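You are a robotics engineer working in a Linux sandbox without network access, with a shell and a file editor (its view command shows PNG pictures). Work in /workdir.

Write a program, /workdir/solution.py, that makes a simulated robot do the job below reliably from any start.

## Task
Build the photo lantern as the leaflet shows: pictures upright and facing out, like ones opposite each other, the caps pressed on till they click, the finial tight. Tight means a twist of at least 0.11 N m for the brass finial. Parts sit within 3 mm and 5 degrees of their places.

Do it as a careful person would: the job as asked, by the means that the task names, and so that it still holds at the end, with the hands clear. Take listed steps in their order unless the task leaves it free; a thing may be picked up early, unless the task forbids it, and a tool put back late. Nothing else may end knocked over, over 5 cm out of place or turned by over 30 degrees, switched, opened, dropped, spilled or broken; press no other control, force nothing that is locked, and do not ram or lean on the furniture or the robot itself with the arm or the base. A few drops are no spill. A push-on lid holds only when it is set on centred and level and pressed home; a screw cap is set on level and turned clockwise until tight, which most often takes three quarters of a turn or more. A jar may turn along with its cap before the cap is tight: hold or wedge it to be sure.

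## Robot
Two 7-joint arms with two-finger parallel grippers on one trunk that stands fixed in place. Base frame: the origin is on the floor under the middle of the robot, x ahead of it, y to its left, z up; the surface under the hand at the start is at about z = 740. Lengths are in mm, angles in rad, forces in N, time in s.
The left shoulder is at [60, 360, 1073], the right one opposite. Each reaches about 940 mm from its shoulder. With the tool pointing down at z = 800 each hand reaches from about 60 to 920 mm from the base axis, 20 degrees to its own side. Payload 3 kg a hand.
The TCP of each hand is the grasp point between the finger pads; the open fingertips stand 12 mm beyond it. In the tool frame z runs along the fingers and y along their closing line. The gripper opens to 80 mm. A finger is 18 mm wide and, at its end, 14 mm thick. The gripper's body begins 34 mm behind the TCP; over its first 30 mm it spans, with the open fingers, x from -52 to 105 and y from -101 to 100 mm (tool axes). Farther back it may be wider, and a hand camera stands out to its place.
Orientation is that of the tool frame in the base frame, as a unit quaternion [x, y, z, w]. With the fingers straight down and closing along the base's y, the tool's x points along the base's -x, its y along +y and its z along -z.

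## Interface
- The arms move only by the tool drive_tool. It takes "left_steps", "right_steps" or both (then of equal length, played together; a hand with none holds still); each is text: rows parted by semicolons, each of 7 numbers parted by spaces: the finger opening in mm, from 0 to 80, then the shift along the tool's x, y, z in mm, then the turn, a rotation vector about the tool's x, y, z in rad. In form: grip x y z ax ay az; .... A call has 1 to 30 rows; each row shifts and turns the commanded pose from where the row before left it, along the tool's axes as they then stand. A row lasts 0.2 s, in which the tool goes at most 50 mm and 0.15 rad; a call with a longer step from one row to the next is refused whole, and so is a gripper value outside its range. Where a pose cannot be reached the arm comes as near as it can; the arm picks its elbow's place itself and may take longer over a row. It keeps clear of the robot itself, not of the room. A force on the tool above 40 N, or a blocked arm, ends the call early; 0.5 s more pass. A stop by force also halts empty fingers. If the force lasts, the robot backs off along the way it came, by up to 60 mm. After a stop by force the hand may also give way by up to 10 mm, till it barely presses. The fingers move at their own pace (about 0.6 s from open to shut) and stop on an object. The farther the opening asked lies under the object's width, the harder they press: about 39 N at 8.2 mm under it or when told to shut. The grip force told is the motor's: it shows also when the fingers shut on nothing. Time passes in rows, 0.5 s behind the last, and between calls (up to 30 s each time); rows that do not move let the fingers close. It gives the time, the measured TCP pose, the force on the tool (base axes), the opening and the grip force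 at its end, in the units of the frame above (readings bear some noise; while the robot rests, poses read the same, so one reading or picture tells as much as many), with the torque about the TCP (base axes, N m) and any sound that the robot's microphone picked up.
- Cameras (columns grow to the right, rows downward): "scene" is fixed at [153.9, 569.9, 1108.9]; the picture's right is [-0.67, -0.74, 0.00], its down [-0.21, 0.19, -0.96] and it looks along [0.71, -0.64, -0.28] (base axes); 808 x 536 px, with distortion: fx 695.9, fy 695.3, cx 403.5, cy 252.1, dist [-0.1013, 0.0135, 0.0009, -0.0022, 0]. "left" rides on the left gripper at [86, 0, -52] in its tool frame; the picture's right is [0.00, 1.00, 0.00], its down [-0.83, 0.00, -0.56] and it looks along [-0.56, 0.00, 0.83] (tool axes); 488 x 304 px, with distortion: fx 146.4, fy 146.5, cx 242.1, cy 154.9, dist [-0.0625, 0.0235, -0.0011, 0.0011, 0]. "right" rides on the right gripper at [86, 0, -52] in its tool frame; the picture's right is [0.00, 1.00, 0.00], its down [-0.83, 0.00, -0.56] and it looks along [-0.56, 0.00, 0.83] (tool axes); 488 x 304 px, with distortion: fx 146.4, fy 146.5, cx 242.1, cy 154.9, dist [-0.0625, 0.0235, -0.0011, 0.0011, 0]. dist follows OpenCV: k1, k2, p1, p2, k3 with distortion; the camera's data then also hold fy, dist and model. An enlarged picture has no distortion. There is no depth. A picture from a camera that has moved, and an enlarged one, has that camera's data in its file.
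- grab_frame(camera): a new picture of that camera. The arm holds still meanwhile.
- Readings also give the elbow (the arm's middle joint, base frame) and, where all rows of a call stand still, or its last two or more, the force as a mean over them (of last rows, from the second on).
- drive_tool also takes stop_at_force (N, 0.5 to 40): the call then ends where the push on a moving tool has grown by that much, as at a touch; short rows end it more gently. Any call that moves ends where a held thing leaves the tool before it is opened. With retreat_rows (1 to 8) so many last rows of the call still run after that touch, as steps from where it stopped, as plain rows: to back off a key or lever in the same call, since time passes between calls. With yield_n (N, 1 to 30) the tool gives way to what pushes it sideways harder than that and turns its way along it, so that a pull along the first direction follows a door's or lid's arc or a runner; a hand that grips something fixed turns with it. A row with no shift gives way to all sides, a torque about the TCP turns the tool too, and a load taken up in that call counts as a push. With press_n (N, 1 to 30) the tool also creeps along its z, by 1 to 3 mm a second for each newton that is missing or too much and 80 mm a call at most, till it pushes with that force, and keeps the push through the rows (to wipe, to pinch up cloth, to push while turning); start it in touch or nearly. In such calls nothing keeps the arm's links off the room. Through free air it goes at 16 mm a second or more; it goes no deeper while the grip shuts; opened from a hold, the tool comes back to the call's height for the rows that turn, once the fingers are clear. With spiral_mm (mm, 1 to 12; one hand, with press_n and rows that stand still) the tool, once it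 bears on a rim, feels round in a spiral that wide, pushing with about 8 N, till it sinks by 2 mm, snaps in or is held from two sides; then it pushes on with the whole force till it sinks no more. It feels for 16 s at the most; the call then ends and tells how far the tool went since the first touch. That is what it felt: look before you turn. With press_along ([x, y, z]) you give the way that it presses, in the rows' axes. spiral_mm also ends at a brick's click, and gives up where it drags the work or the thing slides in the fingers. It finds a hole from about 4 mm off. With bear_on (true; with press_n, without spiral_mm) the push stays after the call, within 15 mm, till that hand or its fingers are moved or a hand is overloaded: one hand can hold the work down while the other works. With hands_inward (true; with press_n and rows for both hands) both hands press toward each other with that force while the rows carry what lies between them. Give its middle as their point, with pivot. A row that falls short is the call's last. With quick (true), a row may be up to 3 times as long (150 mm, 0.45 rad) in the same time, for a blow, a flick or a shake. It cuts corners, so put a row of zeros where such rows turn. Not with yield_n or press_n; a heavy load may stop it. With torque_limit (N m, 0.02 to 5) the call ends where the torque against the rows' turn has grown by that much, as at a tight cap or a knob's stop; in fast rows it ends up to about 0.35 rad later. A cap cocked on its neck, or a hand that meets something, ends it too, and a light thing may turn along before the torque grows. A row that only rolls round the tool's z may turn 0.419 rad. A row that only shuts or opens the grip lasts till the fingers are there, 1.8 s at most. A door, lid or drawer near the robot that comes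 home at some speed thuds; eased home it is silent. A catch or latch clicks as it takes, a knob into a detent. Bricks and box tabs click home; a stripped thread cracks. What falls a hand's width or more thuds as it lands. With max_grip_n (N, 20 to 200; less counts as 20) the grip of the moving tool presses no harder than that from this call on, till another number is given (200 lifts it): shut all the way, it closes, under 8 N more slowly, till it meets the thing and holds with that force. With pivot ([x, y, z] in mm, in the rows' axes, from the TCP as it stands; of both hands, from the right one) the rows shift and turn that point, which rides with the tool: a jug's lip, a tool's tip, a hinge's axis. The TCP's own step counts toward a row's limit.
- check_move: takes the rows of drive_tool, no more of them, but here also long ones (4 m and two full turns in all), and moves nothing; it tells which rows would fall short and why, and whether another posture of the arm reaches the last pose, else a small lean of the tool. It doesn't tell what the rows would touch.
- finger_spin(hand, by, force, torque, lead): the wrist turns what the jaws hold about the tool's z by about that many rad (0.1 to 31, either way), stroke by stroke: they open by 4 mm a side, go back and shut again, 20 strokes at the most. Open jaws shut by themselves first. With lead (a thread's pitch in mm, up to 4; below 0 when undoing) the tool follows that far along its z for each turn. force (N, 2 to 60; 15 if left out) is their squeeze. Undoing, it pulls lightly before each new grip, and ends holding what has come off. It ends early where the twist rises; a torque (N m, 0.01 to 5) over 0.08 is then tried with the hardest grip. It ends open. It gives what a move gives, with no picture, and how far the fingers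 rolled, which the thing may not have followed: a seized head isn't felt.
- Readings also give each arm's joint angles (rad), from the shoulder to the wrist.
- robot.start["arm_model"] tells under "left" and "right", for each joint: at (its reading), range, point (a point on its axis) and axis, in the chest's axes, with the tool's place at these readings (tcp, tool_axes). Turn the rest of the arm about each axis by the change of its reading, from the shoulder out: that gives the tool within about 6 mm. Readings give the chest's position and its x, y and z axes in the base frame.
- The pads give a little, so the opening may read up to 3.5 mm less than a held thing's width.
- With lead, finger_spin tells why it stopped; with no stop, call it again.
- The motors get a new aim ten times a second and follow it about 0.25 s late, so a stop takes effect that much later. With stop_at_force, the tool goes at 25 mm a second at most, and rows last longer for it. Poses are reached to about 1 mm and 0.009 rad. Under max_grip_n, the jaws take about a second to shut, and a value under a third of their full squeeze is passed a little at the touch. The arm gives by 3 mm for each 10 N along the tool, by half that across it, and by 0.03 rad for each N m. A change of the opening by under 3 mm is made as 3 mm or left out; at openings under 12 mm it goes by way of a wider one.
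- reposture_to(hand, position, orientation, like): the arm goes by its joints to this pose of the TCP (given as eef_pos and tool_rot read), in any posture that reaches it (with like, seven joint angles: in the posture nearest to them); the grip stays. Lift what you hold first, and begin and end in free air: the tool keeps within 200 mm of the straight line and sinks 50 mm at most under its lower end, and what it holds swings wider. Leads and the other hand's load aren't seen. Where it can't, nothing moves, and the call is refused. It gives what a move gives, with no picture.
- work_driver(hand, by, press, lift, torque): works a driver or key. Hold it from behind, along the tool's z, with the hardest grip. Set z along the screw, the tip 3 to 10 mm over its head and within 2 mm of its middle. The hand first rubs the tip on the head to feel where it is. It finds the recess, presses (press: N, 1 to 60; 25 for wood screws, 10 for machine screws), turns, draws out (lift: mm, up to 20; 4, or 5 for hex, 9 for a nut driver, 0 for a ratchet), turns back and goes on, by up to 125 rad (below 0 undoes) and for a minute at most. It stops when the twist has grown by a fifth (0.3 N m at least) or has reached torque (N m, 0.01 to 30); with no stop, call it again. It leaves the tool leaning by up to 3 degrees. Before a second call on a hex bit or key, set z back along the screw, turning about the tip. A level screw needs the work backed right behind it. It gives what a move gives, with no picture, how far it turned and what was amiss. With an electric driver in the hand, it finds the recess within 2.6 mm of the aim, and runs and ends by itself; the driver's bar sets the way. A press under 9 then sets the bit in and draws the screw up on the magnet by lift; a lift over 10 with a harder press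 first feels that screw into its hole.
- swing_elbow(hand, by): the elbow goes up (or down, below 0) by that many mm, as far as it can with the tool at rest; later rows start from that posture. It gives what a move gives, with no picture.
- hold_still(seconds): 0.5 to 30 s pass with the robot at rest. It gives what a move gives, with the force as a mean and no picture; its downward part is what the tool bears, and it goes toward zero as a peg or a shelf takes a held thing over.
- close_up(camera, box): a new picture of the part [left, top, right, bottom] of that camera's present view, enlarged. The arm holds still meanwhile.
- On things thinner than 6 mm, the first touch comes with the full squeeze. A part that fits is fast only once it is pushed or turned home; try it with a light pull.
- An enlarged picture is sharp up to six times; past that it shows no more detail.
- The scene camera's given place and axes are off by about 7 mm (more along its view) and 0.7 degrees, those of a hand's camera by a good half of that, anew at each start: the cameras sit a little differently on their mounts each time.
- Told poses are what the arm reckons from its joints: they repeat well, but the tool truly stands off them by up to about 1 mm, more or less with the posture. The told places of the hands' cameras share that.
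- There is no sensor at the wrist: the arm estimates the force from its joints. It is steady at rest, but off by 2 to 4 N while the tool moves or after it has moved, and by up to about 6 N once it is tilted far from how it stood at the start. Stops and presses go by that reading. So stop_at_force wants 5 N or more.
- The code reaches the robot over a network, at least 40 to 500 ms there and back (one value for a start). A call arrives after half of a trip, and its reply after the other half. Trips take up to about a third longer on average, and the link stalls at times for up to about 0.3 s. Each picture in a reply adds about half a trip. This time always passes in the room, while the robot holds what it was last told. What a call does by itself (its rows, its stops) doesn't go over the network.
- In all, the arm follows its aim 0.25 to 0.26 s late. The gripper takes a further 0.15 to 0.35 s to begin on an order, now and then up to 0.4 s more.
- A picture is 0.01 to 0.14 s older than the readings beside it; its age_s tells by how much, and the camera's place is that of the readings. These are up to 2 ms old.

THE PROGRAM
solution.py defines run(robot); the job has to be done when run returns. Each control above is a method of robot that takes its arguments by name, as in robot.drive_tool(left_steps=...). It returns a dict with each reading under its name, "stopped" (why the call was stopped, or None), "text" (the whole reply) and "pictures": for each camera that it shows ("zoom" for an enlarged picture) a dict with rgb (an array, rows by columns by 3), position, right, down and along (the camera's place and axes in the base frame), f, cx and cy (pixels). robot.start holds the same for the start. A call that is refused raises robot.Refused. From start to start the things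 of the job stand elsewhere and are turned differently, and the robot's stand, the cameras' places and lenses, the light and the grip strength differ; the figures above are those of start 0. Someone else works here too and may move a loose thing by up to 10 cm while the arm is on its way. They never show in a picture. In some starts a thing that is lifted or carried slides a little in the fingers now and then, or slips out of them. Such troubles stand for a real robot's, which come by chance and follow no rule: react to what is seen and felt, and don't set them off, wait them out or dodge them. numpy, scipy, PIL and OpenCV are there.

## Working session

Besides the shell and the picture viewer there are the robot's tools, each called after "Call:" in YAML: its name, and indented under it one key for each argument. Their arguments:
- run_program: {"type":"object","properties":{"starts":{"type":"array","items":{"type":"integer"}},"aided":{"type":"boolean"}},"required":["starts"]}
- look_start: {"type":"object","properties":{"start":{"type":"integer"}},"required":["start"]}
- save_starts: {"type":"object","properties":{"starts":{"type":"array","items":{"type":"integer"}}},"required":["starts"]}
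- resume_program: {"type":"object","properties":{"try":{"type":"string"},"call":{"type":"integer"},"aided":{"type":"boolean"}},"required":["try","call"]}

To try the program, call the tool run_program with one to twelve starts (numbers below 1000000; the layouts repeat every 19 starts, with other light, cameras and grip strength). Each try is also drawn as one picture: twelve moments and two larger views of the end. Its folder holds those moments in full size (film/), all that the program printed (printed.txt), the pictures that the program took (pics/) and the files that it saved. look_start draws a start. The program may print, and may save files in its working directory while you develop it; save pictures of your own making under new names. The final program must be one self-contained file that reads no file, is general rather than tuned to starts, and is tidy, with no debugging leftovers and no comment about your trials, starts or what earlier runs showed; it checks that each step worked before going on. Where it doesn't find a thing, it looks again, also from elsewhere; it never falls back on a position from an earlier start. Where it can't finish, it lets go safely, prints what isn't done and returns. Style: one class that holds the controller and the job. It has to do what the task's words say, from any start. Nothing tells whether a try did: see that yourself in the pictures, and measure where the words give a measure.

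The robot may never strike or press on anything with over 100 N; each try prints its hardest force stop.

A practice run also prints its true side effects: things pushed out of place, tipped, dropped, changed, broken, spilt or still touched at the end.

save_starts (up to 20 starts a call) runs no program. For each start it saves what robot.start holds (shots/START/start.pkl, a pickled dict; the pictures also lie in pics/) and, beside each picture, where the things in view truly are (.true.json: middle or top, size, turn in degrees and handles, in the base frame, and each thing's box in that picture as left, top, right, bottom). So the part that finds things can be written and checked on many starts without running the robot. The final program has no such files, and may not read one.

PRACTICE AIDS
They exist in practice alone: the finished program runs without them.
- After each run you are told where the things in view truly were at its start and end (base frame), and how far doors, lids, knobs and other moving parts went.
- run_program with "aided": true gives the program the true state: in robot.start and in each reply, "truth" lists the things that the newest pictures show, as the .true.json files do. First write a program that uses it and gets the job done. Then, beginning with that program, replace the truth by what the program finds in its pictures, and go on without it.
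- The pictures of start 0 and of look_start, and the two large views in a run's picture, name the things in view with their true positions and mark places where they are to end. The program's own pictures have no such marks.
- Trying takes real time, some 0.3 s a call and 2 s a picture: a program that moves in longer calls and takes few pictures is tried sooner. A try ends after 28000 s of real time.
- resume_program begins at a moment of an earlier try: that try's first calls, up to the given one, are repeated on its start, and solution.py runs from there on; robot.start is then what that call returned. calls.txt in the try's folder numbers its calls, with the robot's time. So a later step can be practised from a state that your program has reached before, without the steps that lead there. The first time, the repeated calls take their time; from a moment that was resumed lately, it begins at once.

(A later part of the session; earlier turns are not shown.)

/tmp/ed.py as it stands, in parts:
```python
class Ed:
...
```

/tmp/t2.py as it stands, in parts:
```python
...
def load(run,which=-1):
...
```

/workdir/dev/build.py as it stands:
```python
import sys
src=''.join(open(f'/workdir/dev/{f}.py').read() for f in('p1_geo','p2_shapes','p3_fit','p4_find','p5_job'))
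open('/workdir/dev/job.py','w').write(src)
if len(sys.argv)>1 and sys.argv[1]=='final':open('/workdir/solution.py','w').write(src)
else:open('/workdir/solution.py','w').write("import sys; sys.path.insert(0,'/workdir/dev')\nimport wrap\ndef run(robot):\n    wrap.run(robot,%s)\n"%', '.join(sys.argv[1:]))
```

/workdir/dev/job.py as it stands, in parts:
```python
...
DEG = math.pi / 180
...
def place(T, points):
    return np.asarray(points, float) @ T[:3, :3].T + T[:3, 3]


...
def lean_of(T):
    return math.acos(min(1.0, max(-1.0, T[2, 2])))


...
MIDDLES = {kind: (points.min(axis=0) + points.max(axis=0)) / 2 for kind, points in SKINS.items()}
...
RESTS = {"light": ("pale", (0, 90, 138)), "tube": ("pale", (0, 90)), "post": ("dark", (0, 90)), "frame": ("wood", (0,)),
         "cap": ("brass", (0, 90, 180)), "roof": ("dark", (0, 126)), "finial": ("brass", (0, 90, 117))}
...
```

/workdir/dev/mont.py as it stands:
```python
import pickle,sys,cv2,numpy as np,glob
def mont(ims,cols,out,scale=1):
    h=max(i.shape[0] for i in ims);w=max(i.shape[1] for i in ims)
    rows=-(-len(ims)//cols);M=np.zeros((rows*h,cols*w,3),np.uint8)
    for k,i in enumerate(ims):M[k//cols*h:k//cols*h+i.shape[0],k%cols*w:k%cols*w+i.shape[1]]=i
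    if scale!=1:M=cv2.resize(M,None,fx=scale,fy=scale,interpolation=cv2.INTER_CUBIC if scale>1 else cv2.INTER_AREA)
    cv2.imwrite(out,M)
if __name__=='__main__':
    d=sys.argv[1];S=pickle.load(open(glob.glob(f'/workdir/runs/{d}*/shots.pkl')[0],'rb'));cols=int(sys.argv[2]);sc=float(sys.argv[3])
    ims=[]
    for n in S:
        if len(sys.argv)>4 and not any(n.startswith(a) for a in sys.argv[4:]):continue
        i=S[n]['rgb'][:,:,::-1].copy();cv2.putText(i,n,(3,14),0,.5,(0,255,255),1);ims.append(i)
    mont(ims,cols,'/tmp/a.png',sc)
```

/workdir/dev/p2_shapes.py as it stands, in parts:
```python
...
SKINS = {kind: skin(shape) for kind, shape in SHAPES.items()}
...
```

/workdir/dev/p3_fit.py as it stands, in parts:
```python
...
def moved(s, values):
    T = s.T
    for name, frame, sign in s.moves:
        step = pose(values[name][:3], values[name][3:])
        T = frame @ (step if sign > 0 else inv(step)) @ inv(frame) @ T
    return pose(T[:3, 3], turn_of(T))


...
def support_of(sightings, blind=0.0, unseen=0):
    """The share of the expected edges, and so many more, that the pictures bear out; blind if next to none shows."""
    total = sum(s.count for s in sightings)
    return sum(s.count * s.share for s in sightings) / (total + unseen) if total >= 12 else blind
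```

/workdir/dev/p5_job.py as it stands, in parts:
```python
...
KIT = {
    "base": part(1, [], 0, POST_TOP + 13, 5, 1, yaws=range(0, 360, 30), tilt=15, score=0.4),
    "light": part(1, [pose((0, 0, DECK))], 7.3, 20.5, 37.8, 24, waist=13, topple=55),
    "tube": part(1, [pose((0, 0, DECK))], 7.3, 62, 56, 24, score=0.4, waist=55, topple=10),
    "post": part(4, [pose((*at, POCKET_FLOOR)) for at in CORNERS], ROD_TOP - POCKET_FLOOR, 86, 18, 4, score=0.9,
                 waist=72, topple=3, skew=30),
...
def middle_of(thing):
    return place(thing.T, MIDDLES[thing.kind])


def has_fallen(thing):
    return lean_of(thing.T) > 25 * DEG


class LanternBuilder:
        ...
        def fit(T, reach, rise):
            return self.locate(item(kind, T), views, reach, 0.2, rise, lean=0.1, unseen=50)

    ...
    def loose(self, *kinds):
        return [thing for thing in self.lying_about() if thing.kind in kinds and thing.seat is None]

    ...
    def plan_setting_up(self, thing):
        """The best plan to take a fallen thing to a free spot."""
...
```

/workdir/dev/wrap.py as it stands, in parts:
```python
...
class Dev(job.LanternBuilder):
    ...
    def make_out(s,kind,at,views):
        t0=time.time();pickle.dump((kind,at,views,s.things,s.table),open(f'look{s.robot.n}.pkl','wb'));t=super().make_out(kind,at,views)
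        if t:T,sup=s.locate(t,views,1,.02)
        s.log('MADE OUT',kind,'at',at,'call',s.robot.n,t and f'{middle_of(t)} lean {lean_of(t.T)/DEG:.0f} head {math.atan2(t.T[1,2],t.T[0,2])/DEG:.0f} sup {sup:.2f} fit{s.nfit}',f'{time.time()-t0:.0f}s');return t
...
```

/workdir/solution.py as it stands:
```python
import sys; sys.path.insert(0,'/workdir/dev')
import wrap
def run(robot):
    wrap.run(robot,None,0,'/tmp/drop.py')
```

```bash
cd /workdir/dev; sed -n 790,1161p p5_job.py; cat wrap.py lk.py
```

```text
    def free_spots(self, hand, thing):
        """Three places on the table, handy for this arm, with most room round them."""
        spots = np.array([(x, y * hand.side) for x in range(620, 741, 20) for y in range(-140, 361, 20)], float)
        room = np.full(len(spots), 120.0)
        for other in self.things:
            if other is not thing:
                points = place(other.T, SKINS[other.kind])
                away = KDTree(points[:, :2]).query(spots)[0]
                room = np.minimum(room, away * (1 if points[:, 2].max() > self.table + 40 else 1.7))
        merit = np.where(room > 45, room - 0.08 * np.linalg.norm(spots - (660, 220 * hand.side), axis=1), -np.inf)
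        best = []
        while len(best) < 3 and merit.max() > -np.inf:
            best.append(spots[merit.argmax()])
            merit[np.linalg.norm(spots - best[-1], axis=1) < 60] = -np.inf
        return best

    def off_the_table(self, at, yaw, tilt):
        """The tool at a place, or as much over it as the fingers need; yaw and tilt in degrees."""
        return tool_pose((*at[:2], max(at[2], self.table + finger_depth(tilt) + 1.5)), yaw * DEG, tilt * DEG)

    def ways_to_set_up(self, thing):
        """Ways to take a fallen thing and to tilt the tool afterwards, as (cost, tool pose, opening, later tilts).

        Taken across its axis, it is turned toward upright: so far that it drops on its foot, or else onto
        its side. Where it lies too close to something for that, it is taken askew and only moved.
        """
        kit, tilts = KIT[thing.kind], range(-60, 61, 5)
        width = np.ptp(SKINS[thing.kind][:, 1])
        ends = [thing.T] + [thing.T @ pose(2 * MIDDLES[thing.kind], (math.pi, 0, 0))] * (thing.kind in TWO_ENDED)
        for T, skew, tilt in itertools.product(ends, range(0, 360, 15), tilts):
            lean, yaw = lean_of(T) / DEG, math.atan2(T[1, 2], T[0, 2]) / DEG + skew
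            if skew % 180 == 0 or lean > 170:
                left = {last: abs(lean + (last - tilt) * (1 if skew == 180 else -1)) for last in tilts}
                later = {last: left[last] / 4 if left[last] <= kit.topple else 25 + abs(left[last] - 90) / 2
                         for last in tilts}
                take = self.off_the_table(place(T, (0, 0, kit.waist)), yaw, tilt)
                yield (tilt / 40) ** 2, take, min(80.0, width + kit.spare), later
            if T is thing.T and tilt % 10 == 0 and abs(wrap(skew, 180)) <= kit.skew:
                take = self.off_the_table(place(T, (0, 0, SKINS[thing.kind][:, 2].mean())), yaw, tilt)
                yield (tilt / 40) ** 2 + 40 + abs(wrap(skew, 90)) / 5, take, min(80.0, 1.4 * width + 10), {tilt: 0}

    def plan_setting_up(self, thing):
        """The best plan to take a fallen thing to a free spot."""
        others = [other for other in self.things if other is not thing]
        ways, best = sorted(self.ways_to_set_up(thing), key=lambda way: way[0]), Record(cost=math.inf)
        for hand in self.hands:
            spots = self.free_spots(hand, thing)

            @functools.cache
            def putting(height, tilt, opening):
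                puts = [(n + (tilt / 40) ** 2, self.off_the_table((*spot, self.table + height), yaw, tilt))
                        for n, spot in enumerate(spots) for yaw in range(0, 360, 30)]
                return self.easiest_of(hand, puts, opening, others, 30)

            for cost, take, opening, later in ways:
                if cost + 3 < best.cost:
                    cost = self.easiest_of(hand, [(cost, take)], opening, self.things, 30)[0]
                grip = inv(thing.T) @ take
                for tilt in sorted(later, key=later.get):
                    if cost + later[tilt] + 1.5 < best.cost:
                        under = place(tool_pose((0, 0, 0), 0, tilt * DEG) @ inv(grip), SKINS[thing.kind])[:, 2].min()
                        effort, put = putting(round(-under), tilt, opening)
                        if cost + later[tilt] + effort < best.cost:
                            best = make_plan(cost + later[tilt] + effort, hand, thing, take, put, grip)
                            best.origin, best.opening, best.widths = put @ best.hold, opening, (5, opening - 2)
        if best.cost == math.inf:
            raise Setback(f"no grip reaches the fallen {thing.kind}")
        return best

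    def set_down(self, plan):
        """Set the load down at the plan's origin, by touch."""
        hand = plan.hand
        goal = plan.origin @ plan.take @ inv(plan.grip) @ inv(hand.hold)
        self.travel(hand, goal)
        self.go(hand, [raised(goal, 14)], 20)
        self.go(hand, [raised(goal, -1.5)], 2, stop_at_force=7)
        plan.thing.doubtful = True
        self.let_go(plan)

    # ------------------------------------------------------------ seating a part

    def measure(self, plan, reach, enough):
        """Measure a part and the lantern together; gives how well the pictures bear the part out.

        The part is sought where it should be and, unless the support for that is enough, more widely.
        """
        hand, thing, base = plan.hand, plan.thing, self.base.T
        if hand.load:
            frame, spans = self.tool(hand), {0: (12, 0.6), 2: (14, 0.7), 4: (0.2, 0.012)}
            tight, wide = np.array([0.7, 0.3, 0.7, 0.004, 0.006, 0.004]), np.array([6, 0.5, 8, 0.01, 0.1, 0.01])
            thing.T = frame @ plan.hold
        else:
            frame, spans = thing.T, {2: (12, 0.7)}
            tight, wide = np.array([0.7, 0.7, 0.7, 0.004, 0.004, 0.01]), np.array([1, 1, 8, 0.03, 0.03, 0.02])
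        views = [self.snap_thing(hand.name, thing, 6), self.snap_thing(hand.name, self.base, 5)]
        mouth = raised(base @ plan.seat, KIT[thing.kind].entry)
        if hand.load and thing.T[2, 3] > mouth[2, 3]:
            foot = SKINS[thing.kind][SKINS[thing.kind][:, 2] < 12]
            views.append(self.snap(hand.name, [place(T, foot) for T in (mouth, thing.T)], 8))
        onlookers = ["scene"] * self.scene_helps + [self.other(hand).name] * (thing.kind in PANES or not self.scene_helps)
        views += [self.snap_thing(camera, seen, 8) for camera in onlookers for seen in (thing, self.base)]
        hosts = [self.base] + [other for other in self.all_of("frame", "roof") if other.fast]
        spreads = dict(base=np.array([reach, reach, 0.6, 0.001, 0.001, 0.004 * reach]), part=tight)
        spreads.update({camera: np.array([1.5, 1.5, 1.5, 0.001, 0.001, 0.002]) for camera in onlookers})
        spreads.update({host.kind: np.array([0.5, 0.5, 0.4, 0.002, 0.002, 0.01]) for host in hosts[1:]})
        values = {name: np.zeros(6) for name in spreads}
        of_part, of_base = [], []
        for view in views:
            drift = [(view.camera, base, 1)] if view.camera in onlookers else []
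            of_part.append(self.sight(view, thing, [("part", frame, 1)] + drift))
            for host in hosts:
                own = [] if host is self.base else [(host.kind, host.T, 1)]
                of_base.append(self.sight(view, host, own + [("base", base, 1)] + drift))
        near = [s for s in of_base if s.view.camera == hand.name]
        if reach > 3:
            vote(near, values, "base", {0: (reach, 0.6), 1: (reach, 0.6), 5: (0.008 * reach, 0.01)}, 2 * reach)
        refine(of_base, values, spreads, (2.5, 1.6))
        refine(of_part + of_base, values, spreads, (2, 1.4, 1, 0.7))
        self.judge(of_part + of_base, values)
        if max(support_of(near), support_of(of_base)) < (0.5 if reach > 3 else 0.25):
            raise Setback("the base is not where it was")
        support, slid = support_of(of_part, blind=0.5), None
        if support < enough:
            trial = dict(values, part=np.zeros(6))
            vote(of_part, trial, "part", spans, 28)
            refine(of_part + of_base, trial, dict(spreads, part=wide), (2, 1.4, 1, 0.7))
            self.judge(of_part + of_base, trial)
            if support_of(of_part) > max(support + 0.06, 0.6) and sum(s.count for s in of_part) > 60:
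                values, support, slid = trial, support_of(of_part), True
        for host, s in zip(hosts, near):
            self.shift_thing(host, moved(s, values))
        thing.T = moved(of_part[0], values)
        if hand.load:
            hand.hold = inv(frame) @ thing.T
            plan.hold = hand.hold if slid else plan.hold
        return support

    def seated(self, plan, T):
        """The pose of a part in its seat that lies nearest in turn to T."""
        seat = self.base.T @ plan.seat
        for host in self.all_of({"roof": "frame", "finial": "roof"}.get(plan.thing.kind)):
            seat = host.T @ inv(host.seat) @ plan.seat
        folds, turn = KIT[plan.thing.kind].folds, yaw_of(inv(seat) @ T)
        return seat @ pose(turn=(0, 0, turn - wrap(turn, 2 * math.pi / folds) * (folds <= 4)))

    def seat_goal(self, plan):
        """The tool pose that has the load in its seat."""
        return self.seated(plan, plan.put @ plan.hand.hold) @ inv(plan.hand.hold)

    def off_seat(self, plan, T):
        """How far a part at T is beside its seat, over it, and turned from it."""
        seat = self.seated(plan, T)
        away = T[:3, 3] - seat[:3, 3]
        return math.hypot(*away[:2]), float(away[2]), gap(T, seat)[1]

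    def line_up(self, plan):
        """Bring the load just over its seat, till the cameras show it in line."""
        hand, thing, kit = plan.hand, plan.thing, KIT[plan.thing.kind]
        self.travel(hand, raised(self.seat_goal(plan), kit.entry + 6))
        if self.measure(plan, 7, 0.95) < 0.35:
            raise Setback(f"the {thing.kind} is not in the fingers as it should be")
        if self.off_seat(plan, thing.T)[1] > kit.entry + 35:
            self.go(hand, [raised(self.seat_goal(plan), kit.entry + 20)], 25)
        for height in (6, 5, 4, 4):
            if self.go(hand, [raised(self.seat_goal(plan), kit.entry + height)], 20, stop_at_force=9):
                raise Setback(f"the {thing.kind} met something over its seat")
            self.drive(hand, [STILL])
            self.measure(plan, 3, 0.8)
            beside, _, angle = self.off_seat(plan, hand.aim @ hand.hold)
            if beside < 0.45 and angle < 0.008:
                break

    def lower(self, plan, feel):
        """Let the load down into its seat, with feel also feeling round for it; tells whether it is there."""
        hand, thing, kit = plan.hand, plan.thing, KIT[plan.thing.kind]
        goal = self.seat_goal(plan)
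        legs = [(kit.entry + 3, 5)] + [(kit.entry - 6, 1.5), (7, 5)] * (kit.entry > 30) + [(-1.5, 1.5)]
        for force in (7, 10):
            for height, step in legs:
                if hand.aim[2, 3] > goal[2, 3] + height - 2 and self.go(hand, [raised(goal, height)], step,
                                                                        stop_at_force=force):
                    break
            if self.off_seat(plan, thing.T)[1] < kit.rest:
                break
            if feel and force == 7 and self.off_seat(plan, thing.T)[1] > kit.entry - 8:
                self.press(hand, 9, 5, spiral_mm=2.5)
                goal = pose((*(hand.aim - goal)[:2, 3], 0)) @ goal
        felt = self.off_seat(plan, thing.T)[1]
        if felt > kit.rest + 8:
            return False
        self.drive(hand, [STILL])
        self.measure(plan, 2, 0.5 if felt < kit.rest else 0.95)
        beside, over, _ = self.off_seat(plan, thing.T)
        return beside < 3 and over < kit.rest + 1

    def leave_in_seat(self, plan):
        """Take a part to be in its seat till a look tells otherwise."""
        thing = plan.thing
        thing.T = self.seated(plan, plan.put @ plan.hand.hold)
        thing.seat = plan.seat @ pose(turn=(0, 0, yaw_of(inv(self.base.T @ plan.seat) @ thing.T)))

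    def confirm(self, plan, reach):
        """How far over its seat a part shows that the hand has left; infinite if askew, None if it isn't there."""
        thing = plan.thing
        thing.T = self.seated(plan, thing.T)
        if self.measure(plan, reach, 0.5) < 0.3:
            return None
        beside, over, _ = self.off_seat(plan, thing.T)
        if beside > 3 or lean_of(thing.T) > 5 * DEG:
            return math.inf
        if thing.kind not in ("frame", "roof"):
            thing.T = raised(self.seated(plan, thing.T), over)
        return over

    # ------------------------------------------------------------ making fast

    def click_on(self, plan):
        """Press a cap home with the shut fingertips; tells whether it was heard to click."""
        hand, thing = plan.hand, plan.thing
        if "snap" not in self.heard:
            self.set_grip(hand, 0)
            top = pose(place(thing.T, (0, 0, CAP_TOP)))
            top[:3, :3] = hand.aim[:3, :3]
            top = top @ pose((0, 0, -FINGER_TIP))
            self.go(hand, [raised(top, 6)])
            self.go(hand, [raised(top, -5)], 1.5, stop_at_force=7)
            self.press(hand, 29, 10)
            if "snap" not in self.heard:
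                self.go(hand, [raised(hand.aim, -14)], 0.7, stop_at_force=36 - self.read(hand, "wrist_force")[2])
            self.go(hand, [raised(top, 25)], 15)
        return "snap" in self.heard

    def screw_on(self, hand):
        """Spin the finial down till the twist rises, and once more to be sure; tells whether it is tight."""
        tight = False
        for _ in range(8):
            reply = self.call("finger_spin", hand=hand.name, by=1.0 if tight else 20, lead=1.0, force=18, torque=0.18)
            self.forget_aim(hand)
            was_tight, tight = tight, "torque asked for" in str(reply["stopped"])
            if was_tight and tight:
                return True
        return False

    # ------------------------------------------------------------ the steps

    def put_in(self, plan):
        hand, thing = plan.hand, plan.thing
        for attempt in range(3):
            self.line_up(plan)
            self.heard = ""
            if self.lower(plan, feel=attempt > 0):
                break
        else:
            raise Setback(f"the {thing.kind} does not go in")
        hand.load = None
        self.leave_in_seat(plan)
        self.finish(plan)

    def finish(self, plan):
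        """With the fingers round a seated part: make it fast, leave it and check it."""
        hand, thing = plan.hand, plan.thing
        tight = thing.kind != "finial" or self.screw_on(hand)
        self.let_go(plan)
        over = self.confirm(plan, 2)
        if over is None or over > 3:
            raise Setback(f"the {thing.kind} does not sit in its seat")
        thing.fast = self.click_on(plan) if thing.kind == "cap" else tight
        if not thing.fast:
            raise Setback(f"the {thing.kind} is not fast")

    def revisit(self, thing):
        """Look again at a part that was left in or near its seat, and do what it still needs."""
        plan = self.handle(thing, thing.T)
        plan.seat, self.heard = thing.seat, ""
        self.park(self.other(plan.hand))
        plan.hand.grip = 60.0
        self.travel(plan.hand, thing.T @ plan.take)
        over = self.confirm(plan, 5)
        if over is None:
            thing.seat = None
            raise Setback(f"the {thing.kind} is not in the lantern")
        if over > max(KIT[thing.kind].rest, 3):
            self.take(plan)
            thing.seat = None
            self.put_in(plan)
        elif thing.kind in ("cap", "finial"):
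            self.reach_for(plan)
            self.finish(plan)
        else:
            thing.fast = True

    def advance(self, kind):
        """Get one more part of a kind built in, going on from wherever it was left."""
        for hand in self.hands:
            if hand.load:
                return self.carry_on(hand.plan)
        for thing in self.all_of(kind):
            if thing.seat is not None and not thing.fast:
                return self.revisit(thing)
        self.seek(kind)
        for _ in range(4):
            if self.loose(kind) and not self.standing(kind):
                plan = self.plan_setting_up(self.loose(kind)[0])
                self.take(plan)
                self.set_down(plan)
                self.seek(kind)
        if kind == "frame" and self.standing("finial") and self.allot("finial")[0] >= OUT_OF_REACH:
            self.draw_in("finial", OUT_OF_REACH)
        plan = self.choose(kind)
        self.take(plan)
        return self.put_in(plan)

    def carry_on(self, plan):
        """Seat a part that is still in the hand, or set it down if the grip no longer suits."""
        hand, thing = plan.hand, plan.thing
        self.park(self.other(hand))
        put = None
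        if plan.seat is not None:
            _, put = self.easiest(hand, thing, self.base.T @ plan.seat, inv(hand.hold), KIT[thing.kind].entry + 10)
        if put is None:
            self.set_down(plan)
            raise Setback(f"the {thing.kind} had to be set down")
        plan.put = put
        self.put_in(plan)

    def back_off(self):
        """Take both hands straight up out of whatever went wrong."""
        for hand in self.hands:
            self.forget_aim(hand)
            if not hand.load and self.read(hand, "grip_force") > 5:
                self.set_grip(hand, self.read(hand, "width") + 8)
            top = self.lifted(hand, hand.aim)
            if gap(hand.aim, top)[0] > 1:
                self.go(hand, [raised(hand.aim, min(20, gap(hand.aim, top)[0]))], 5)
                self.go(hand, [top], 20)

    def lacking(self, kind):
        return KIT[kind].count - sum(thing.fast for thing in self.all_of(kind))

    def build(self):
        """Step by step through the leaflet; after a setback look at the bench anew and go on."""
        ready, setbacks = False, []
        while any(map(self.lacking, STEPS)) and len(setbacks) < 12 and max(map(setbacks.count, setbacks), default=0) < 5:
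            try:
                if not ready:
                    self.back_off()
                    self.get_ready()
                self.advance(next(kind for kind in STEPS if self.lacking(kind)))
                ready, setbacks = True, []
            except Setback as setback:
                self.report(f"Setback: {setback}.")
                ready, setbacks = False, setbacks + [str(setback)]
        self.leave()

    def leave(self):
        """Let go safely, take the hands clear and tell what is not done."""
        with contextlib.suppress(Setback):
            self.back_off()
        for hand in self.hands:
            with contextlib.suppress(Setback):
                if hand.load:
                    self.set_down(hand.plan)
                self.park(hand)
        left = [f"{self.lacking(kind)} {kind}" for kind in STEPS if self.lacking(kind)]
        self.report("Not built in: " + ", ".join(left) + "." if left else "The lantern is built.")

    def report(self, text):
        print(text)


def run(robot):
    LanternBuilder(robot).build()
import os;os.environ['OMP_NUM_THREADS']=os.environ['OPENBLAS_NUM_THREADS']='1'
import pickle,time,os,sys,traceback,inspect,importlib.util,glob
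spec=importlib.util.spec_from_file_location('job','/workdir/dev/job.py');job=importlib.util.module_from_spec(spec);spec.loader.exec_module(job)
globals().update({k:v for k,v in vars(job).items() if not k.startswith('__') and k!='run'})
np.set_printoptions(precision=2,suppress=True,linewidth=200)
def draw(view,items,name=''):
    im=view.rgb[:,:,::-1].astype(np.uint8).copy()
    for s,T in items:
        sc=scan_edges(Record(view=view,shape=s.shape,T=T,moves=[],others=s.others),{},.5)
        if sc is None:continue
        for p,t in zip(sc.pixels,sc.outer):cv2.circle(im,tuple(np.rint(p*8).astype(int)),6,(0,255,0) if t else (255,0,255),-1,cv2.LINE_AA,3)
    im=cv2.resize(im,(488,308),interpolation=cv2.INTER_AREA) if im.shape[1]>500 else im
    cv2.putText(im,name,(3,14),0,.5,(0,255,255),1);return im
class Proxy:
    def __init__(s,r,n=0):s._r=r;s.n=n;s.start=r.start;s.Refused=r.Refused;s.f=open('log.txt','a');s.t0=time.time();s.truth=None;s.rec=None
    def record(s,name,k,r):
        if isinstance(s._r,Replay):return
        if s.rec is None:
            p=f'/workdir/rec/{time.time():.0f}_{os.getpid()}.pkl';s.rec=open(p,'wb');open('rec.txt','w').write(p);pickle.dump(dict(s.start),s.rec)
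        pickle.dump((s.n,name,k,r),s.rec);s.rec.flush()
    def log(s,*a):print(*a,file=s.f,flush=True)
    def __getattr__(s,name):
        def f(**k):
            r=getattr(s._r,name)(**k);s.n+=1;s.record(name,k,r)
            if r.get('truth'):s.truth=r['truth']
            if name in('close_up','grab_frame'):return r
            h=k.get('hand') or ('left' if 'left_steps' in k else 'right' if 'right_steps' in k else None)
            who='<'.join(x.function for x in inspect.stack(0)[1:7] if x.function not in('call','drive','go','run','build','f','advance','put_in','main'))
            o={a:b for a,b in k.items() if not a.endswith('_steps') and a not in('hand','press_along')}
            if h and h+'_eef_pos' in r:
                s.log(f"#{s.n} t{r['t']} {h[0]} {who} n{k.get(h+'_steps','').count(';')+1} {o or ''} p{r[h+'_eef_pos']} F{r[h+'_wrist_force']} Mz{r[h+'_ft_torque'][2]} w{r[h+'_width']}/{r[h+'_grip_force']} q{r[h+'_joint angles'][3]:.2f},{r[h+'_joint angles'][6]:.2f}".replace(', ',','),(r['stopped'] or '')[:90],{a[:60]:b for a,b in r.items() if not a.startswith(('left_','right_','chest','left j','right j','stopped')) and a not in('t','text','stopped','pictures','truth')} or '')
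                if name!='drive_tool' or (r['stopped'] and 'as was asked' not in r['stopped']) or 'press_n' in k:s.log('    TEXT',' | '.join(l for l in r['text'].split('\n') if not l.startswith(('left_','right_','chest','t:','truth','left joints','right joints'))))
            elif name!='hold_still':s.log(f'#{s.n} {name} {who}',r['text'][:600])
            return r
        return f
class Dev(job.LanternBuilder):
    nfit=0
    def log(s,*a):s.robot.log(*a)
    def judge(s,sightings,values):
        sup=super().judge(sightings,values);st=[x.function for x in inspect.stack(0)[1:4]]
        if 'find' in st or 'pin_down' in st or 'make_out' in st:return sup
        if 'find_base' in st:s.log(f'  base? {sup:.2f}',moved(sightings[0],values)[:2,3]);return sup
        s.nfit+=1;V={}
        for x in sightings:V.setdefault(id(x.view),[]).append(x)
        ims=[draw(L[0].view,[(x,moved(x,values)) for x in L],f'{s.nfit} {st[0]}<{st[1]} '+' '.join(f'{x.share:.2f}' for x in L)) for L in list(V.values())[:6]]
        os.makedirs('fits',exist_ok=True);cv2.imwrite(f'fits/{s.nfit:04d}.jpg',np.hstack([cv2.resize(i,(488,308)) for i in ims]),[1,88])
        s.log(f'  fit{s.nfit} {st[0]}<{st[1]} {sup:.2f}',' '.join(f'{x.view.camera[0]}{x.share:.2f}/{x.count}' for x in sightings[:15]),' '.join(f'{k}={v*[1,1,1,1e3,1e3,1e3]}' for k,v in values.items() if v.any()))
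        return sup
    def take_stock(s,*a,**k):
        r=super().take_stock(*a,**k)
        s.log('STOCK',' '.join(f"{t.kind}({t.T[0,3]:.0f},{t.T[1,3]:.0f},{t.T[2,3]:.0f},{yaw_of(t.T)/DEG:.0f}|{getattr(t,'merit',0):.2f})" for t in s.things if t.kind not in('rail','board')));return r
    def choose(s,kind):
        t0=time.time();p=super().choose(kind);h=p.hand;T=p.thing.T@p.take
        s.log(f'PLAN {kind} {h.name} cost {p.cost:.1f} from {p.thing.T[:3,3]} seat {p.seat[:3,3]} tilt {math.asin(-p.grip[2,0])/DEG:.0f} spot {p.grip[:3,3]} yaw {s.twist(h,T)[0]/DEG:.0f}>{s.twist(h,p.put)[0]/DEG:.0f} stretch {s.stretch(h,T):.0f} {s.stretch(h,p.put):.0f} lean {math.asin(T[2,1])/DEG:.0f} ({time.time()-t0:.1f}s)');return p
    def make_out(s,kind,at,views):
        t0=time.time();pickle.dump((kind,at,views,s.things,s.table),open(f'look{s.robot.n}.pkl','wb'));t=super().make_out(kind,at,views)
        if t:T,sup=s.locate(t,views,1,.02)
        s.log('MADE OUT',kind,'at',at,'call',s.robot.n,t and f'{middle_of(t)} lean {lean_of(t.T)/DEG:.0f} head {math.atan2(t.T[1,2],t.T[0,2])/DEG:.0f} sup {sup:.2f} fit{s.nfit}',f'{time.time()-t0:.0f}s');return t
    def plan_setting_up(s,thing):
        t0=time.time();p=super().plan_setting_up(thing);h=p.hand;T=thing.T@p.take;P=p.origin@p.take;tl=lambda T:f'yaw {s.twist(h,T)[0]/DEG:.0f} tilt {math.asin(-T[2,0])/DEG:.0f} at {T[:3,3]} str {s.stretch(h,T):.0f}'
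        s.log(f'SETUP {thing.kind} {h.name} cost {p.cost:.1f} {tl(T)} > {tl(P)} lean {lean_of(p.origin)/DEG:.0f} ({time.time()-t0:.0f}s)');return p
    def note_aim(s,hand,aim):
        T=s.tool(hand);super().note_aim(hand,aim);s.log('    aim',np.round(T[:3,3]-aim[:3,3],1),np.rint(turn_of(T@inv(aim))*1e3),f'{hand.doubt[0,0]**.5:.2f}')
    def off_seat(s,plan,T):
        r=super().off_seat(plan,T);w=inspect.stack(0)[1].function
        if getattr(s,'_l',None)!=r:s.log(f'  off<{w} {r[0]:.2f} {r[1]:.2f} {r[2]*1e3:.1f}')
        s._l=r;return r
    def report(s,text):s.log('REPORT',text,'| call',s.robot.n);print(text)
    def drag(s,t,shift):
        s.log('WAY',t.kind,shift);return super().drag(t,shift)
    def advance(s,kind):
        d={k:v for k,v in vars(s).items() if k!='robot'};d['state']={k:v for k,v in s.state.items() if k!='pictures'}
        pickle.dump(d,open(f'state{s.robot.n}.pkl','wb'));s.log(f'==== {kind} call {s.robot.n} real {time.time()-s.robot.t0:.0f} cpu {time.process_time():.0f}')
        return super().advance(kind)
    resumed=False
    def get_ready(s):
        if s.resumed:s.resumed=False;return
        super().get_ready()
    def back_off(s):
        if not s.resumed:super().back_off()
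def run(robot,resume=None,n=0,fn=None):
    if resume:
        b=Dev.__new__(Dev);vars(b).update(pickle.load(open(glob.glob(f'/workdir/runs/{resume}/state{n}.pkl')[0],'rb')));b.robot=Proxy(robot,n);b.resumed=True;[b.forget_aim(h) for h in b.hands if not hasattr(h,'aim')];[setattr(t,'T',pose(t.T[:3,3],turn_of(t.T))) for t in b.things]
    else:b=Dev(Proxy(robot))
    try:
        if fn:
            g=dict(globals());exec(open(fn).read(),g);g['main'](b)
        else:b.build()
    except Exception:
        b.log(traceback.format_exc());print(traceback.format_exc()[-500:])
    b.log(f'END real {time.time()-b.robot.t0:.0f} cpu {time.process_time():.0f}')

class End(Exception):pass
class Replay:
    replay=True;Refused=KeyError
    def __init__(s,run,n):
        s.f=open(open(glob.glob(f'/workdir/runs/{run}/rec.txt')[0]).read(),'rb');s.start=pickle.load(s.f);s.n=n;s.last=10**9
    def __getattr__(s,name):
        def f(**k):
            while True:
                try:n,nm,kk,r=pickle.load(s.f)
                except EOFError:raise End()
                if n>s.n:break
            s.n=n
            if nm!=name or n>s.last:raise End(f'{n} {nm} {name}')
            return r
        return f
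def replay(run,n,cls=None,last=10**9):
    os.makedirs('/workdir/runs/rep',exist_ok=True);os.system('rm -rf /workdir/runs/rep/*');os.chdir('/workdir/runs/rep');cls=cls or Dev;R=Replay(run,n);R.last=last
    if n:
        b=cls.__new__(cls);vars(b).update(pickle.load(open(glob.glob(f'/workdir/runs/{run}/state{n}.pkl')[0],'rb')));b.robot=Proxy(R,n);b.resumed=True
    else:b=cls(Proxy(R))
    try:b.build()
    except End as e:print('END',e)
    except job.Setback as e:print('Setback',e)
    return b
import sys;sys.path.insert(0,'/workdir/dev')
from wrap import *
from mont import mont
class B(job.LanternBuilder):
    def __init__(s):s.hands=[]
ims=[]
for a in sys.argv[1:]:
  for f in sorted(glob.glob(f'/workdir/runs/{a}.pkl')):
    kind,at,views,things,table=pickle.load(open(f,'rb'));b=B();b.things=things;b.table=table
    t0=time.time();t=b.make_out(kind,at,views)
    print(f[14:-4],kind,at[:2].round(),t and f'{middle_of(t).round()} lean {lean_of(t.T)/DEG:.0f} head {math.atan2(t.T[1,2],t.T[0,2])/DEG:.0f} sup {b.locate(t,views,1,.02)[1]:.2f}',f'{time.time()-t0:.0f}s',flush=True)
    ims+=[draw(v,[(b.sight(v,t,[]),t.T)] if t else [],kind) for v in views]
mont(ims,3 if len(ims)<13 else 6,'/tmp/a.png',.8 if len(ims)<13 else .5)
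```

```bash
cd /workdir/dev; python3 build.py; python3 lk.py 028_start104/look115 028_start15/look165; grep -h "MADE\|RESULT\|==== " ../runs/028_start104/log.txt ../runs/028_start15/log.txt | cut -c1-200
```

```text
028_start104/look115 light [568. 218.] None 18s
028_start15/look165 post [ 832. -222.] None 16s
==== drop light 81
MADE OUT light at [568.18 217.6  759.93] call 115 [568.29 218.32 760.23] lean 2 head 171 sup 0.76 fit15 37s
RESULT light missing 0 [(array([568., 218., 760.]), 2)]
==== drop post 115
MADE OUT post at [ 964.   -194.    739.68] call 167 [ 966.35 -192.52  748.92] lean 90 head -53 sup 0.95 fit17 5s
RESULT post SETBACK no grip reaches the fallen post
==== drop cap 183
RESULT cap SETBACK the cap is not where it was
==== drop tube 207
MADE OUT tube at [641.46 380.58 774.68] call 241 [658.14 403.33 767.5 ] lean 89 head -72 sup 0.78 fit21 5s
MADE OUT tube at [649.2  262.83 767.45] call 263 [652.79 264.57 767.8 ] lean 90 head -61 sup 0.94 fit23 4s
MADE OUT tube at [640.32 279.23 775.5 ] call 282 [640.67 279.03 775.35] lean 0 head 2 sup 0.93 fit25 4s
RESULT tube missing 0 [(array([641., 279., 775.]), 0)]
==== drop roof 282
MADE OUT roof at [ 716.46 -108.68  766.39] call 324 [ 716.88 -108.73  766.47] lean 0 head -92 sup 0.79 fit27 10s
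RESULT roof missing 0 [(array([ 717., -109.,  766.]), 0)]
==== drop post 81
MADE OUT post at [ 832.   -268.    740.74] call 134 None 31s
MADE OUT post at [ 812.   -264.    740.74] call 141 [ 816.76 -259.85  762.08] lean 90 head -104 sup 0.84 fit15 12s
MADE OUT post at [ 832.   -222.    740.74] call 165 [ 850.63 -209.72  786.75] lean 0 head 136 sup 0.82 fit15 5s
MADE OUT post at [868.   194.   740.74] call 172 None 28s
MADE OUT post at [ 818.   -296.    740.74] call 195 None 30s
MADE OUT post at [ 530.   -246.    740.74] call 202 None 24s
RESULT post missing 1 [(array([ 835., -321.,  799.]), 0), (array([ 857., -154.,  799.]), 0), (array([ 848., -209.,  799.]), 0)]
==== drop light 202
MADE OUT light at [775.15 221.58 760.99] call 236 [762.5 228.3 759.2] lean 92 head 136 sup 0.81 fit17 8s
RESULT light SETBACK no grip reaches the fallen light
==== drop frame 251
MADE OUT frame at [ 688.88 -262.3   753.08] call 288 [ 689.59 -262.21  749.36] lean 1 head -146 sup 0.44 fit19 2s
RESULT frame missing 0 [(array([ 690., -262.,  749.]), 1)]
==== drop cap 288
MADE OUT cap at [761.52 -75.93 748.39] call 355 [761.78 -75.09 748.79] lean 87 head -18 sup 0.84 fit21 4s
RESULT cap SETBACK no grip reaches the fallen cap
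==== drop roof 371
MADE OUT roof at [ 706.1  -108.57  767.6 ] call 408 [ 706.33 -108.29  767.61] lean 0 head 137 sup 0.87 fit23 8s
RESULT roof missing 0 [(array([ 706., -108.,  768.]), 0)]
```

View /tmp/a.png

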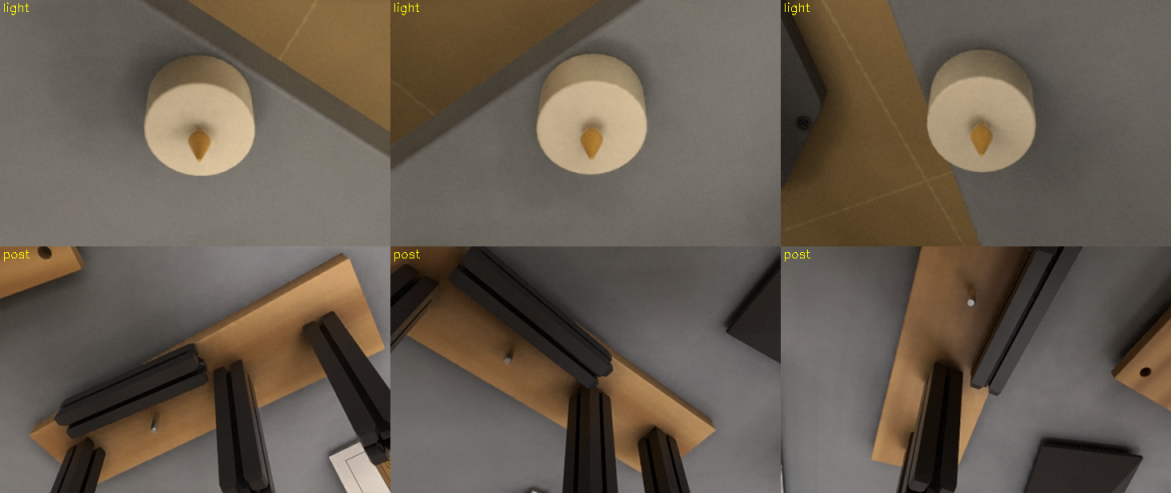

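```bash
cd /workdir/dev; cat > /tmp/l2.py <<'E'
import sys;sys.path.insert(0,'/workdir/dev')
from wrap import *
class B(job.LanternBuilder):
    def __init__(s):s.hands=[];s.L=[]
    def judge(s,sightings,values):
        s.L.append((support_of(sightings,unseen=50),support_of(sightings),sum(x.count for x in sightings),moved(sightings[0],values)))
for a in sys.argv[1:]:
  for f in sorted(glob.glob(f'/workdir/runs/{a}.pkl')):
    kind,at,views,things,table=pickle.load(open(f,'rb'));b=B();b.things=things;b.table=table
    t=b.make_out(kind,at,views)
    L=sorted(b.L,key=lambda x:-x[0])[:2]
    print(f[14:-4],kind,at[:2].round(),bool(t),' | '.join(f'{a:.2f} {s:.2f} n{n} {place(T,MIDDLES[kind]).round()} l{lean_of(T)/DEG:.0f}' for a,s,n,T in L),flush=True)
E
(python3 /tmp/l2.py '028_start0/look*' '028_start104/look*' > /tmp/o1 &  python3 /tmp/l2.py '028_start15/look*' '028_start5/look*' > /tmp/o2; wait); cat /tmp/o1 /tmp/o2
```

```text
028_start0/look136 cap [656. -58.] True 0.68 0.90 n147 [657. -57. 748.] l88 | 0.67 0.90 n146 [657. -57. 748.] l88
028_start0/look187 finial [ 693. -176.] True 0.68 0.83 n232 [ 693. -176.  754.] l1 | 0.68 0.83 n232 [ 693. -176.  754.] l0
028_start0/look225 light [622. 106.] True 0.69 0.93 n143 [623. 106. 761.] l1 | 0.68 0.92 n143 [623. 106. 761.] l2
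028_start0/look293 frame [ 721. -315.] True 0.83 0.90 n570 [ 721. -315.  752.] l0 | 0.83 0.90 n570 [ 721. -315.  752.] l0
028_start104/look115 light [568. 218.] False 0.58 0.78 n143 [568. 218. 761.] l1 | 0.57 0.77 n142 [568. 218. 761.] l2
028_start104/look167 post [ 964. -194.] True 0.75 0.95 n190 [ 966. -193.  749.] l90 | 0.75 0.95 n190 [ 966. -193.  749.] l90
028_start104/look241 tube [641. 381.] True 0.77 0.89 n314 [661. 404. 768.] l90 | 0.77 0.90 n309 [661. 404. 768.] l90
028_start104/look263 tube [649. 263.] True 0.83 0.94 n375 [652. 264. 768.] l90 | 0.83 0.94 n374 [653. 265. 768.] l90
028_start104/look282 tube [640. 279.] True 0.80 0.93 n320 [641. 279. 775.] l0 | 0.80 0.93 n320 [641. 279. 775.] l0
028_start104/look324 roof [ 716. -109.] True 0.68 0.80 n296 [ 717. -109.  766.] l0 | 0.68 0.80 n296 [ 717. -109.  766.] l0
028_start15/look134 post [ 832. -268.] False 0.52 0.64 n217 [ 817. -260.  763.] l90 | 0.45 0.59 n163 [ 815. -258.  754.] l90
028_start15/look141 post [ 812. -264.] True 0.68 0.85 n210 [ 817. -260.  762.] l90 | 0.68 0.85 n210 [ 817. -260.  762.] l90
028_start15/look165 post [ 832. -222.] False 0.50 0.82 n78 [ 851. -210.  799.] l0 | 0.50 0.82 n78 [ 851. -210.  799.] l0
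028_start15/look172 post [868. 194.] False 0.27 0.39 n115 [889. 192. 789.] l3 | 0.27 0.38 n123 [887. 196. 790.] l12
028_start15/look195 post [ 818. -296.] False 0.32 0.45 n123 [ 824. -311.  787.] l0 | 0.30 0.39 n167 [ 831. -318.  799.] l0
028_start15/look202 post [ 530. -246.] False 0.30 0.37 n196 [ 537. -237.  735.] l90 | 0.29 0.36 n196 [ 537. -245.  734.] l90
028_start15/look236 light [775. 222.] True 0.80 0.97 n235 [762. 228. 760.] l91 | 0.78 0.96 n223 [762. 228. 760.] l91
028_start15/look288 frame [ 689. -262.] True 0.74 0.81 n564 [ 689. -262.  753.] l0 | 0.74 0.81 n564 [ 689. -262.  753.] l0
028_start15/look355 cap [762. -76.] True 0.65 0.86 n159 [762. -75. 749.] l86 | 0.65 0.85 n158 [762. -75. 749.] l86
028_start15/look408 roof [ 706. -109.] True 0.75 0.87 n294 [ 706. -108.  768.] l0 | 0.75 0.87 n294 [ 706. -108.  768.] l0
028_start5/look150 frame [ 646. -288.] True 0.80 0.87 n522 [ 651. -284.  750.] l5 | 0.80 0.87 n522 [ 651. -284.  750.] l5
028_start5/look186 cap [650.  14.] True 0.67 0.97 n112 [651.  12. 748.] l90 | 0.67 0.97 n110 [651.  12. 748.] l90
028_start5/look208 cap [650.  13.] True 0.68 0.97 n118 [651.  12. 748.] l91 | 0.68 0.97 n118 [651.  12. 748.] l91
028_start5/look241 cap [592. 140.] True 0.73 0.95 n165 [591. 140. 748.] l87 | 0.73 0.95 n165 [591. 140. 748.] l87
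028_start5/look248 cap [650.  14.] True 0.67 0.98 n107 [651.  12. 747.] l90 | 0.67 0.98 n107 [651.  12. 747.] l90
028_start5/look266 cap [639. 202.] True 0.72 0.97 n148 [639. 202. 747.] l87 | 0.72 0.96 n149 [639. 202. 747.] l88
028_start5/look320 roof [ 736. -156.] True 0.70 0.81 n295 [ 736. -156.  767.] l0 | 0.70 0.81 n295 [ 736. -156.  767.] l0
028_start5/look374 finial [638. 206.] False 0.17 0.21 n220 [635. 198. 749.] l141 | 0.16 0.20 n230 [641. 200. 755.] l8
028_start5/look381 finial [828. 158.] False 0.42 0.74 n65 [835. 159. 752.] l85 | 0.41 0.73 n64 [835. 159. 752.] l85
```

```bash
cd /workdir/dev; cat /tmp/t2.py; cat /tmp/ed.py; ls ../runs/028_*/state*; python3 - <<'E'
import sys;sys.path.insert(0,'/tmp')
from ed import Ed
with Ed('p5_job.py') as e:
    e("""            for T, _ in sorted(fits, key=lambda found: -found[1])[:4]:
                best = max(best, fit(fit(T, 8, 8)[0], 3, 3), key=lambda found: found[1])
""","""            for rough in sorted(fits, key=lambda found: -found[1])[:4]:
                closer = fit(rough[0], 8, 8)
                best = max(best, fit(closer[0], 3, 3), fit(rough[0], 3, 2), key=lambda found: found[1])
""")
E
python3 build.py; python3 /tmp/l2.py 028_start104/look115 028_start15/look134
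```

```text
import sys;sys.path.insert(0,'/workdir/dev')
from wrap import *
def load(run,which=-1):
    sts=sorted(int(os.path.basename(x)[5:-4]) for x in glob.glob(f'/workdir/runs/{run}/state*.pkl'));n0=sts[which]
    b=job.LanternBuilder.__new__(job.LanternBuilder);vars(b).update(pickle.load(open(glob.glob(f'/workdir/runs/{run}/state{n0}.pkl')[0],'rb')));return b
if __name__=='__main__':
  for run,kind in(('026_start102','dog'),('026_start117','post')):
    b=load(run);th=b.loose(kind)[0];seat=b.free_seats(kind)[0][0];goal=b.base.T@seat;kit=KIT[kind];print(run,th.T[:3,3],goal[:3,3],[t.T[:3,3] for t in b.all_of('leaflet')])
    leans=range(-18,19) if kind in PANES else (0,)
    for hand in b.hands:
      for yaw in kit.yaws:
        for spot in kit.spots:
          row=[]
          for tilt in range(-50,51,10):
            dip = FINGER_TIP * (math.cos(tilt * DEG) - 1) + 9 * abs(math.sin(tilt * DEG))
            grip = tool_pose((*spot, kit.height + dip), yaw * DEG, tilt * DEG)
            row.append(f"{min(99,b.easiest(hand,th,th.T,grip,30,leans)[0]):2.0f}/{min(99,b.easiest(hand,th,goal,grip,kit.entry+10)[0]):2.0f}".replace('99','--'))
          print(hand.name[0],yaw,spot,' '.join(row))
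class Ed:
    def __init__(s,f):s.f='/workdir/dev/'+f;s.s=open(s.f).read()
    def __enter__(s):return s
    def __exit__(s,t,*a):
        if t is None:open(s.f,'w').write(s.s)
    def __call__(s,a,b):
        assert s.s.count(a)==1,(s.s.count(a),a)
        s.s=s.s.replace(a,b)
    def method(s,name,text,indent='    '):
        import re
        m=re.search(rf'^{indent}def {name}\(.*?(?=^{indent}(def |# ---|@)|^\S|\Z)',s.s,re.S|re.M) if indent else re.search(rf'^def {name}\(.*?(?=^[^\s)]|\Z)',s.s,re.S|re.M)
        assert m,name
        old=m.group(0);tail=old[len(old.rstrip('\n')):]
        s.s=s.s[:m.start()]+(text.strip('\n')+tail if text.strip() else '')+s.s[m.end():]
../runs/028_start0/state136.pkl
../runs/028_start104/state167.pkl
../runs/028_start104/state241.pkl
../runs/028_start104/state263.pkl
../runs/028_start15/state236.pkl
../runs/028_start15/state355.pkl
../runs/028_start5/state186.pkl
../runs/028_start5/state248.pkl
../runs/028_start5/state266.pkl
../runs/028_start5/state381.pkl
028_start104/look115 light [568. 218.] False 0.58 0.78 n143 [568. 218. 761.] l1 | 0.57 0.77 n142 [568. 218. 761.] l2
028_start15/look134 post [ 832. -268.] False 0.52 0.64 n217 [ 817. -260.  763.] l90 | 0.45 0.59 n163 [ 815. -258.  754.] l90
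```

```bash
cd /workdir/dev; cat > /tmp/l3.py <<'E'
import sys;sys.path.insert(0,'/workdir/dev')
from wrap import *
from mont import mont
class B(job.LanternBuilder):
    def __init__(s):s.hands=[];s.L=[]
    def judge(s,sightings,values):
        T=moved(sightings[0],values);s.L.append(T)
        print(len(s.L),f'{support_of(sightings,unseen=50):.2f}',[(x.count,round(x.share,2)) for x in sightings],place(T,MIDDLES[kind]).round(1),round(lean_of(T)/DEG,1))
kind,at,views,things,table=pickle.load(open('/workdir/runs/028_start104/look115.pkl','rb'));b=B();b.things=things;b.table=table
t=b.make_out(kind,at,views)
E
python3 /tmp/l3.py | awk 'NR<3 || (NR>68 && NR<84)'
```

```text
1 0.45 [(47, 0.55), (48, 0.77), (48, 0.48)] [568.7 218.4 759.8] 1.1
2 0.17 [(75, 0.16), (75, 0.31), (70, 0.16)] [578.3 219.7 755.8] 87.2
69 0.14 [(68, 0.12), (47, 0.38), (62, 0.08)] [561.3 218.5 766.2] 139.0
70 0.12 [(62, 0.02), (68, 0.34), (72, 0.1)] [568.1 224.6 763.3] 138.7
71 0.47 [(47, 0.64), (48, 0.77), (48, 0.48)] [568.6 218.4 759.8] 1.1
72 0.47 [(47, 0.64), (48, 0.77), (48, 0.48)] [568.6 218.4 759.8] 1.1
73 0.47 [(47, 0.64), (48, 0.77), (48, 0.48)] [568.6 218.4 759.8] 1.1
74 0.46 [(47, 0.6), (48, 0.77), (48, 0.48)] [568.6 218.4 759.8] 1.1
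75 0.47 [(47, 0.64), (48, 0.77), (48, 0.48)] [568.6 218.4 759.8] 1.1
76 0.47 [(47, 0.64), (48, 0.77), (48, 0.48)] [568.7 218.4 759.8] 1.1
77 0.20 [(79, 0.23), (73, 0.26), (62, 0.26)] [560.3 219.5 754.6] 138.0
78 0.19 [(80, 0.23), (74, 0.27), (61, 0.2)] [560.7 219.9 754.4] 139.4
79 0.24 [(76, 0.22), (74, 0.24), (62, 0.47)] [561.3 213.3 761. ] 135.7
80 0.22 [(73, 0.18), (62, 0.48), (60, 0.17)] [565.7 212.2 754.4] 136.7
81 0.22 [(74, 0.18), (62, 0.53), (61, 0.15)] [565.7 212.2 754.3] 136.9
82 0.21 [(74, 0.16), (61, 0.52), (61, 0.13)] [565.7 212.3 754.3] 136.8
83 0.46 [(47, 0.64), (48, 0.75), (48, 0.46)] [568.6 218.4 759.9] 1.0
```

```bash
cd /workdir/dev; python3 - <<'E'
import sys;sys.path.insert(0,'/tmp')
from ed import Ed
with Ed('p5_job.py') as e:
    e("""                best = max(best, fit(closer[0], 3, 3), fit(rough[0], 3, 2), key=lambda found: found[1])
""","""                best = max(best, fit(closer[0], 3, 3), closer, rough, key=lambda found: found[1])
""")
with Ed('p2_shapes.py') as e:
    e("-place(T, SKINS[kind])[:, 2].min())) @ T","-place(T, SKINS[kind])[:, 2].min(initial=0))) @ T")
E
python3 build.py; python3 /tmp/l2.py 028_start104/look115 &
cat > /tmp/t4.py <<'E'
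import sys;sys.path.insert(0,'/workdir/dev')
from wrap import *
class L:
    n=0
    def log(s,*a):print('   ',*a,flush=True)
for f in sorted(glob.glob('/workdir/runs/'+sys.argv[1]+'.pkl')):
    b=Dev.__new__(Dev);vars(b).update(pickle.load(open(f,'rb')));b.robot=L()
    for t in [t for t in b.loose(*RESTS) if has_fallen(t) and KIT[t.kind].waist]:
        print(f[14:],t.kind,middle_of(t).round(),round(lean_of(t.T)/DEG),'head',round(math.atan2(t.T[1,2],t.T[0,2])/DEG))
        try:b.plan_setting_up(t)
        except job.Setback as e:print('   ',e)
E
python3 /tmp/t4.py '028_*/state*'; wait
```

```text
028_start0/state136.pkl cap [657. -57. 748.] 89 head 49
    SETUP cap left cost 48.5 yaw -41 tilt 30 at [657.37 -56.62 755.88] str 578 > yaw 30 tilt 30 at [620.   180.   755.92] str 467 lean 89 (2s)
028_start104/state167.pkl post [ 966. -193.  749.] 90 head -53
    no grip reaches the fallen post
028_start104/state241.pkl tube [658. 403. 767.] 89 head -72
    SETUP tube left cost 31.5 yaw 108 tilt -5 at [664.3  384.3  767.87] str 522 > yaw -60 tilt -5 at [620.   300.   768.68] str 495 lean 89 (0s)
028_start104/state263.pkl tube [653. 265. 768.] 90 head -61
    SETUP tube left cost 7.9 yaw -61 tilt 35 at [642.96 281.99 767.83] str 466 > yaw -150 tilt -55 at [620.   300.   794.68] str 408 lean 180 (0s)
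028_start15/state236.pkl light [763. 228. 759.] 92 head 136
    no grip reaches the fallen light
028_start15/state355.pkl cap [762. -75. 749.] 87 head -18
    SETUP cap right cost 53.8 yaw 102 tilt 20 at [762.66 -75.38 756.12] str 673 > yaw 0 tilt 20 at [ 620.   -360.    756.12] str 434 lean 87 (1s)
028_start5/state186.pkl cap [651.  12. 748.] 90 head 39
    no grip reaches the fallen cap
028_start5/state248.pkl cap [591. 140. 748.] 87 head 14
    SETUP cap left cost 32.8 yaw -166 tilt -10 at [592.71 140.05 754.17] str 478 > yaw -30 tilt -5 at [660.   200.   753.78] str 561 lean 92 (3s)
028_start5/state248.pkl cap [651.  12. 747.] 90 head 39
    no grip reaches the fallen cap
028_start5/state266.pkl cap [651.  12. 747.] 90 head 39
    no grip reaches the fallen cap
028_start5/state266.pkl cap [639. 202. 747.] 88 head -62
    SETUP cap left cost 32.5 yaw -62 tilt 10 at [639.24 201.25 754.17] str 505 > yaw 30 tilt 10 at [660.   200.   754.78] str 524 lean 88 (1s)
028_start5/state381.pkl finial [835. 159. 751.] 88 head -7
    no grip reaches the fallen finial
028_start104/look115 light [568. 218.] True 0.58 0.78 n143 [568. 218. 761.] l1 | 0.57 0.77 n142 [568. 218. 761.] l2
```

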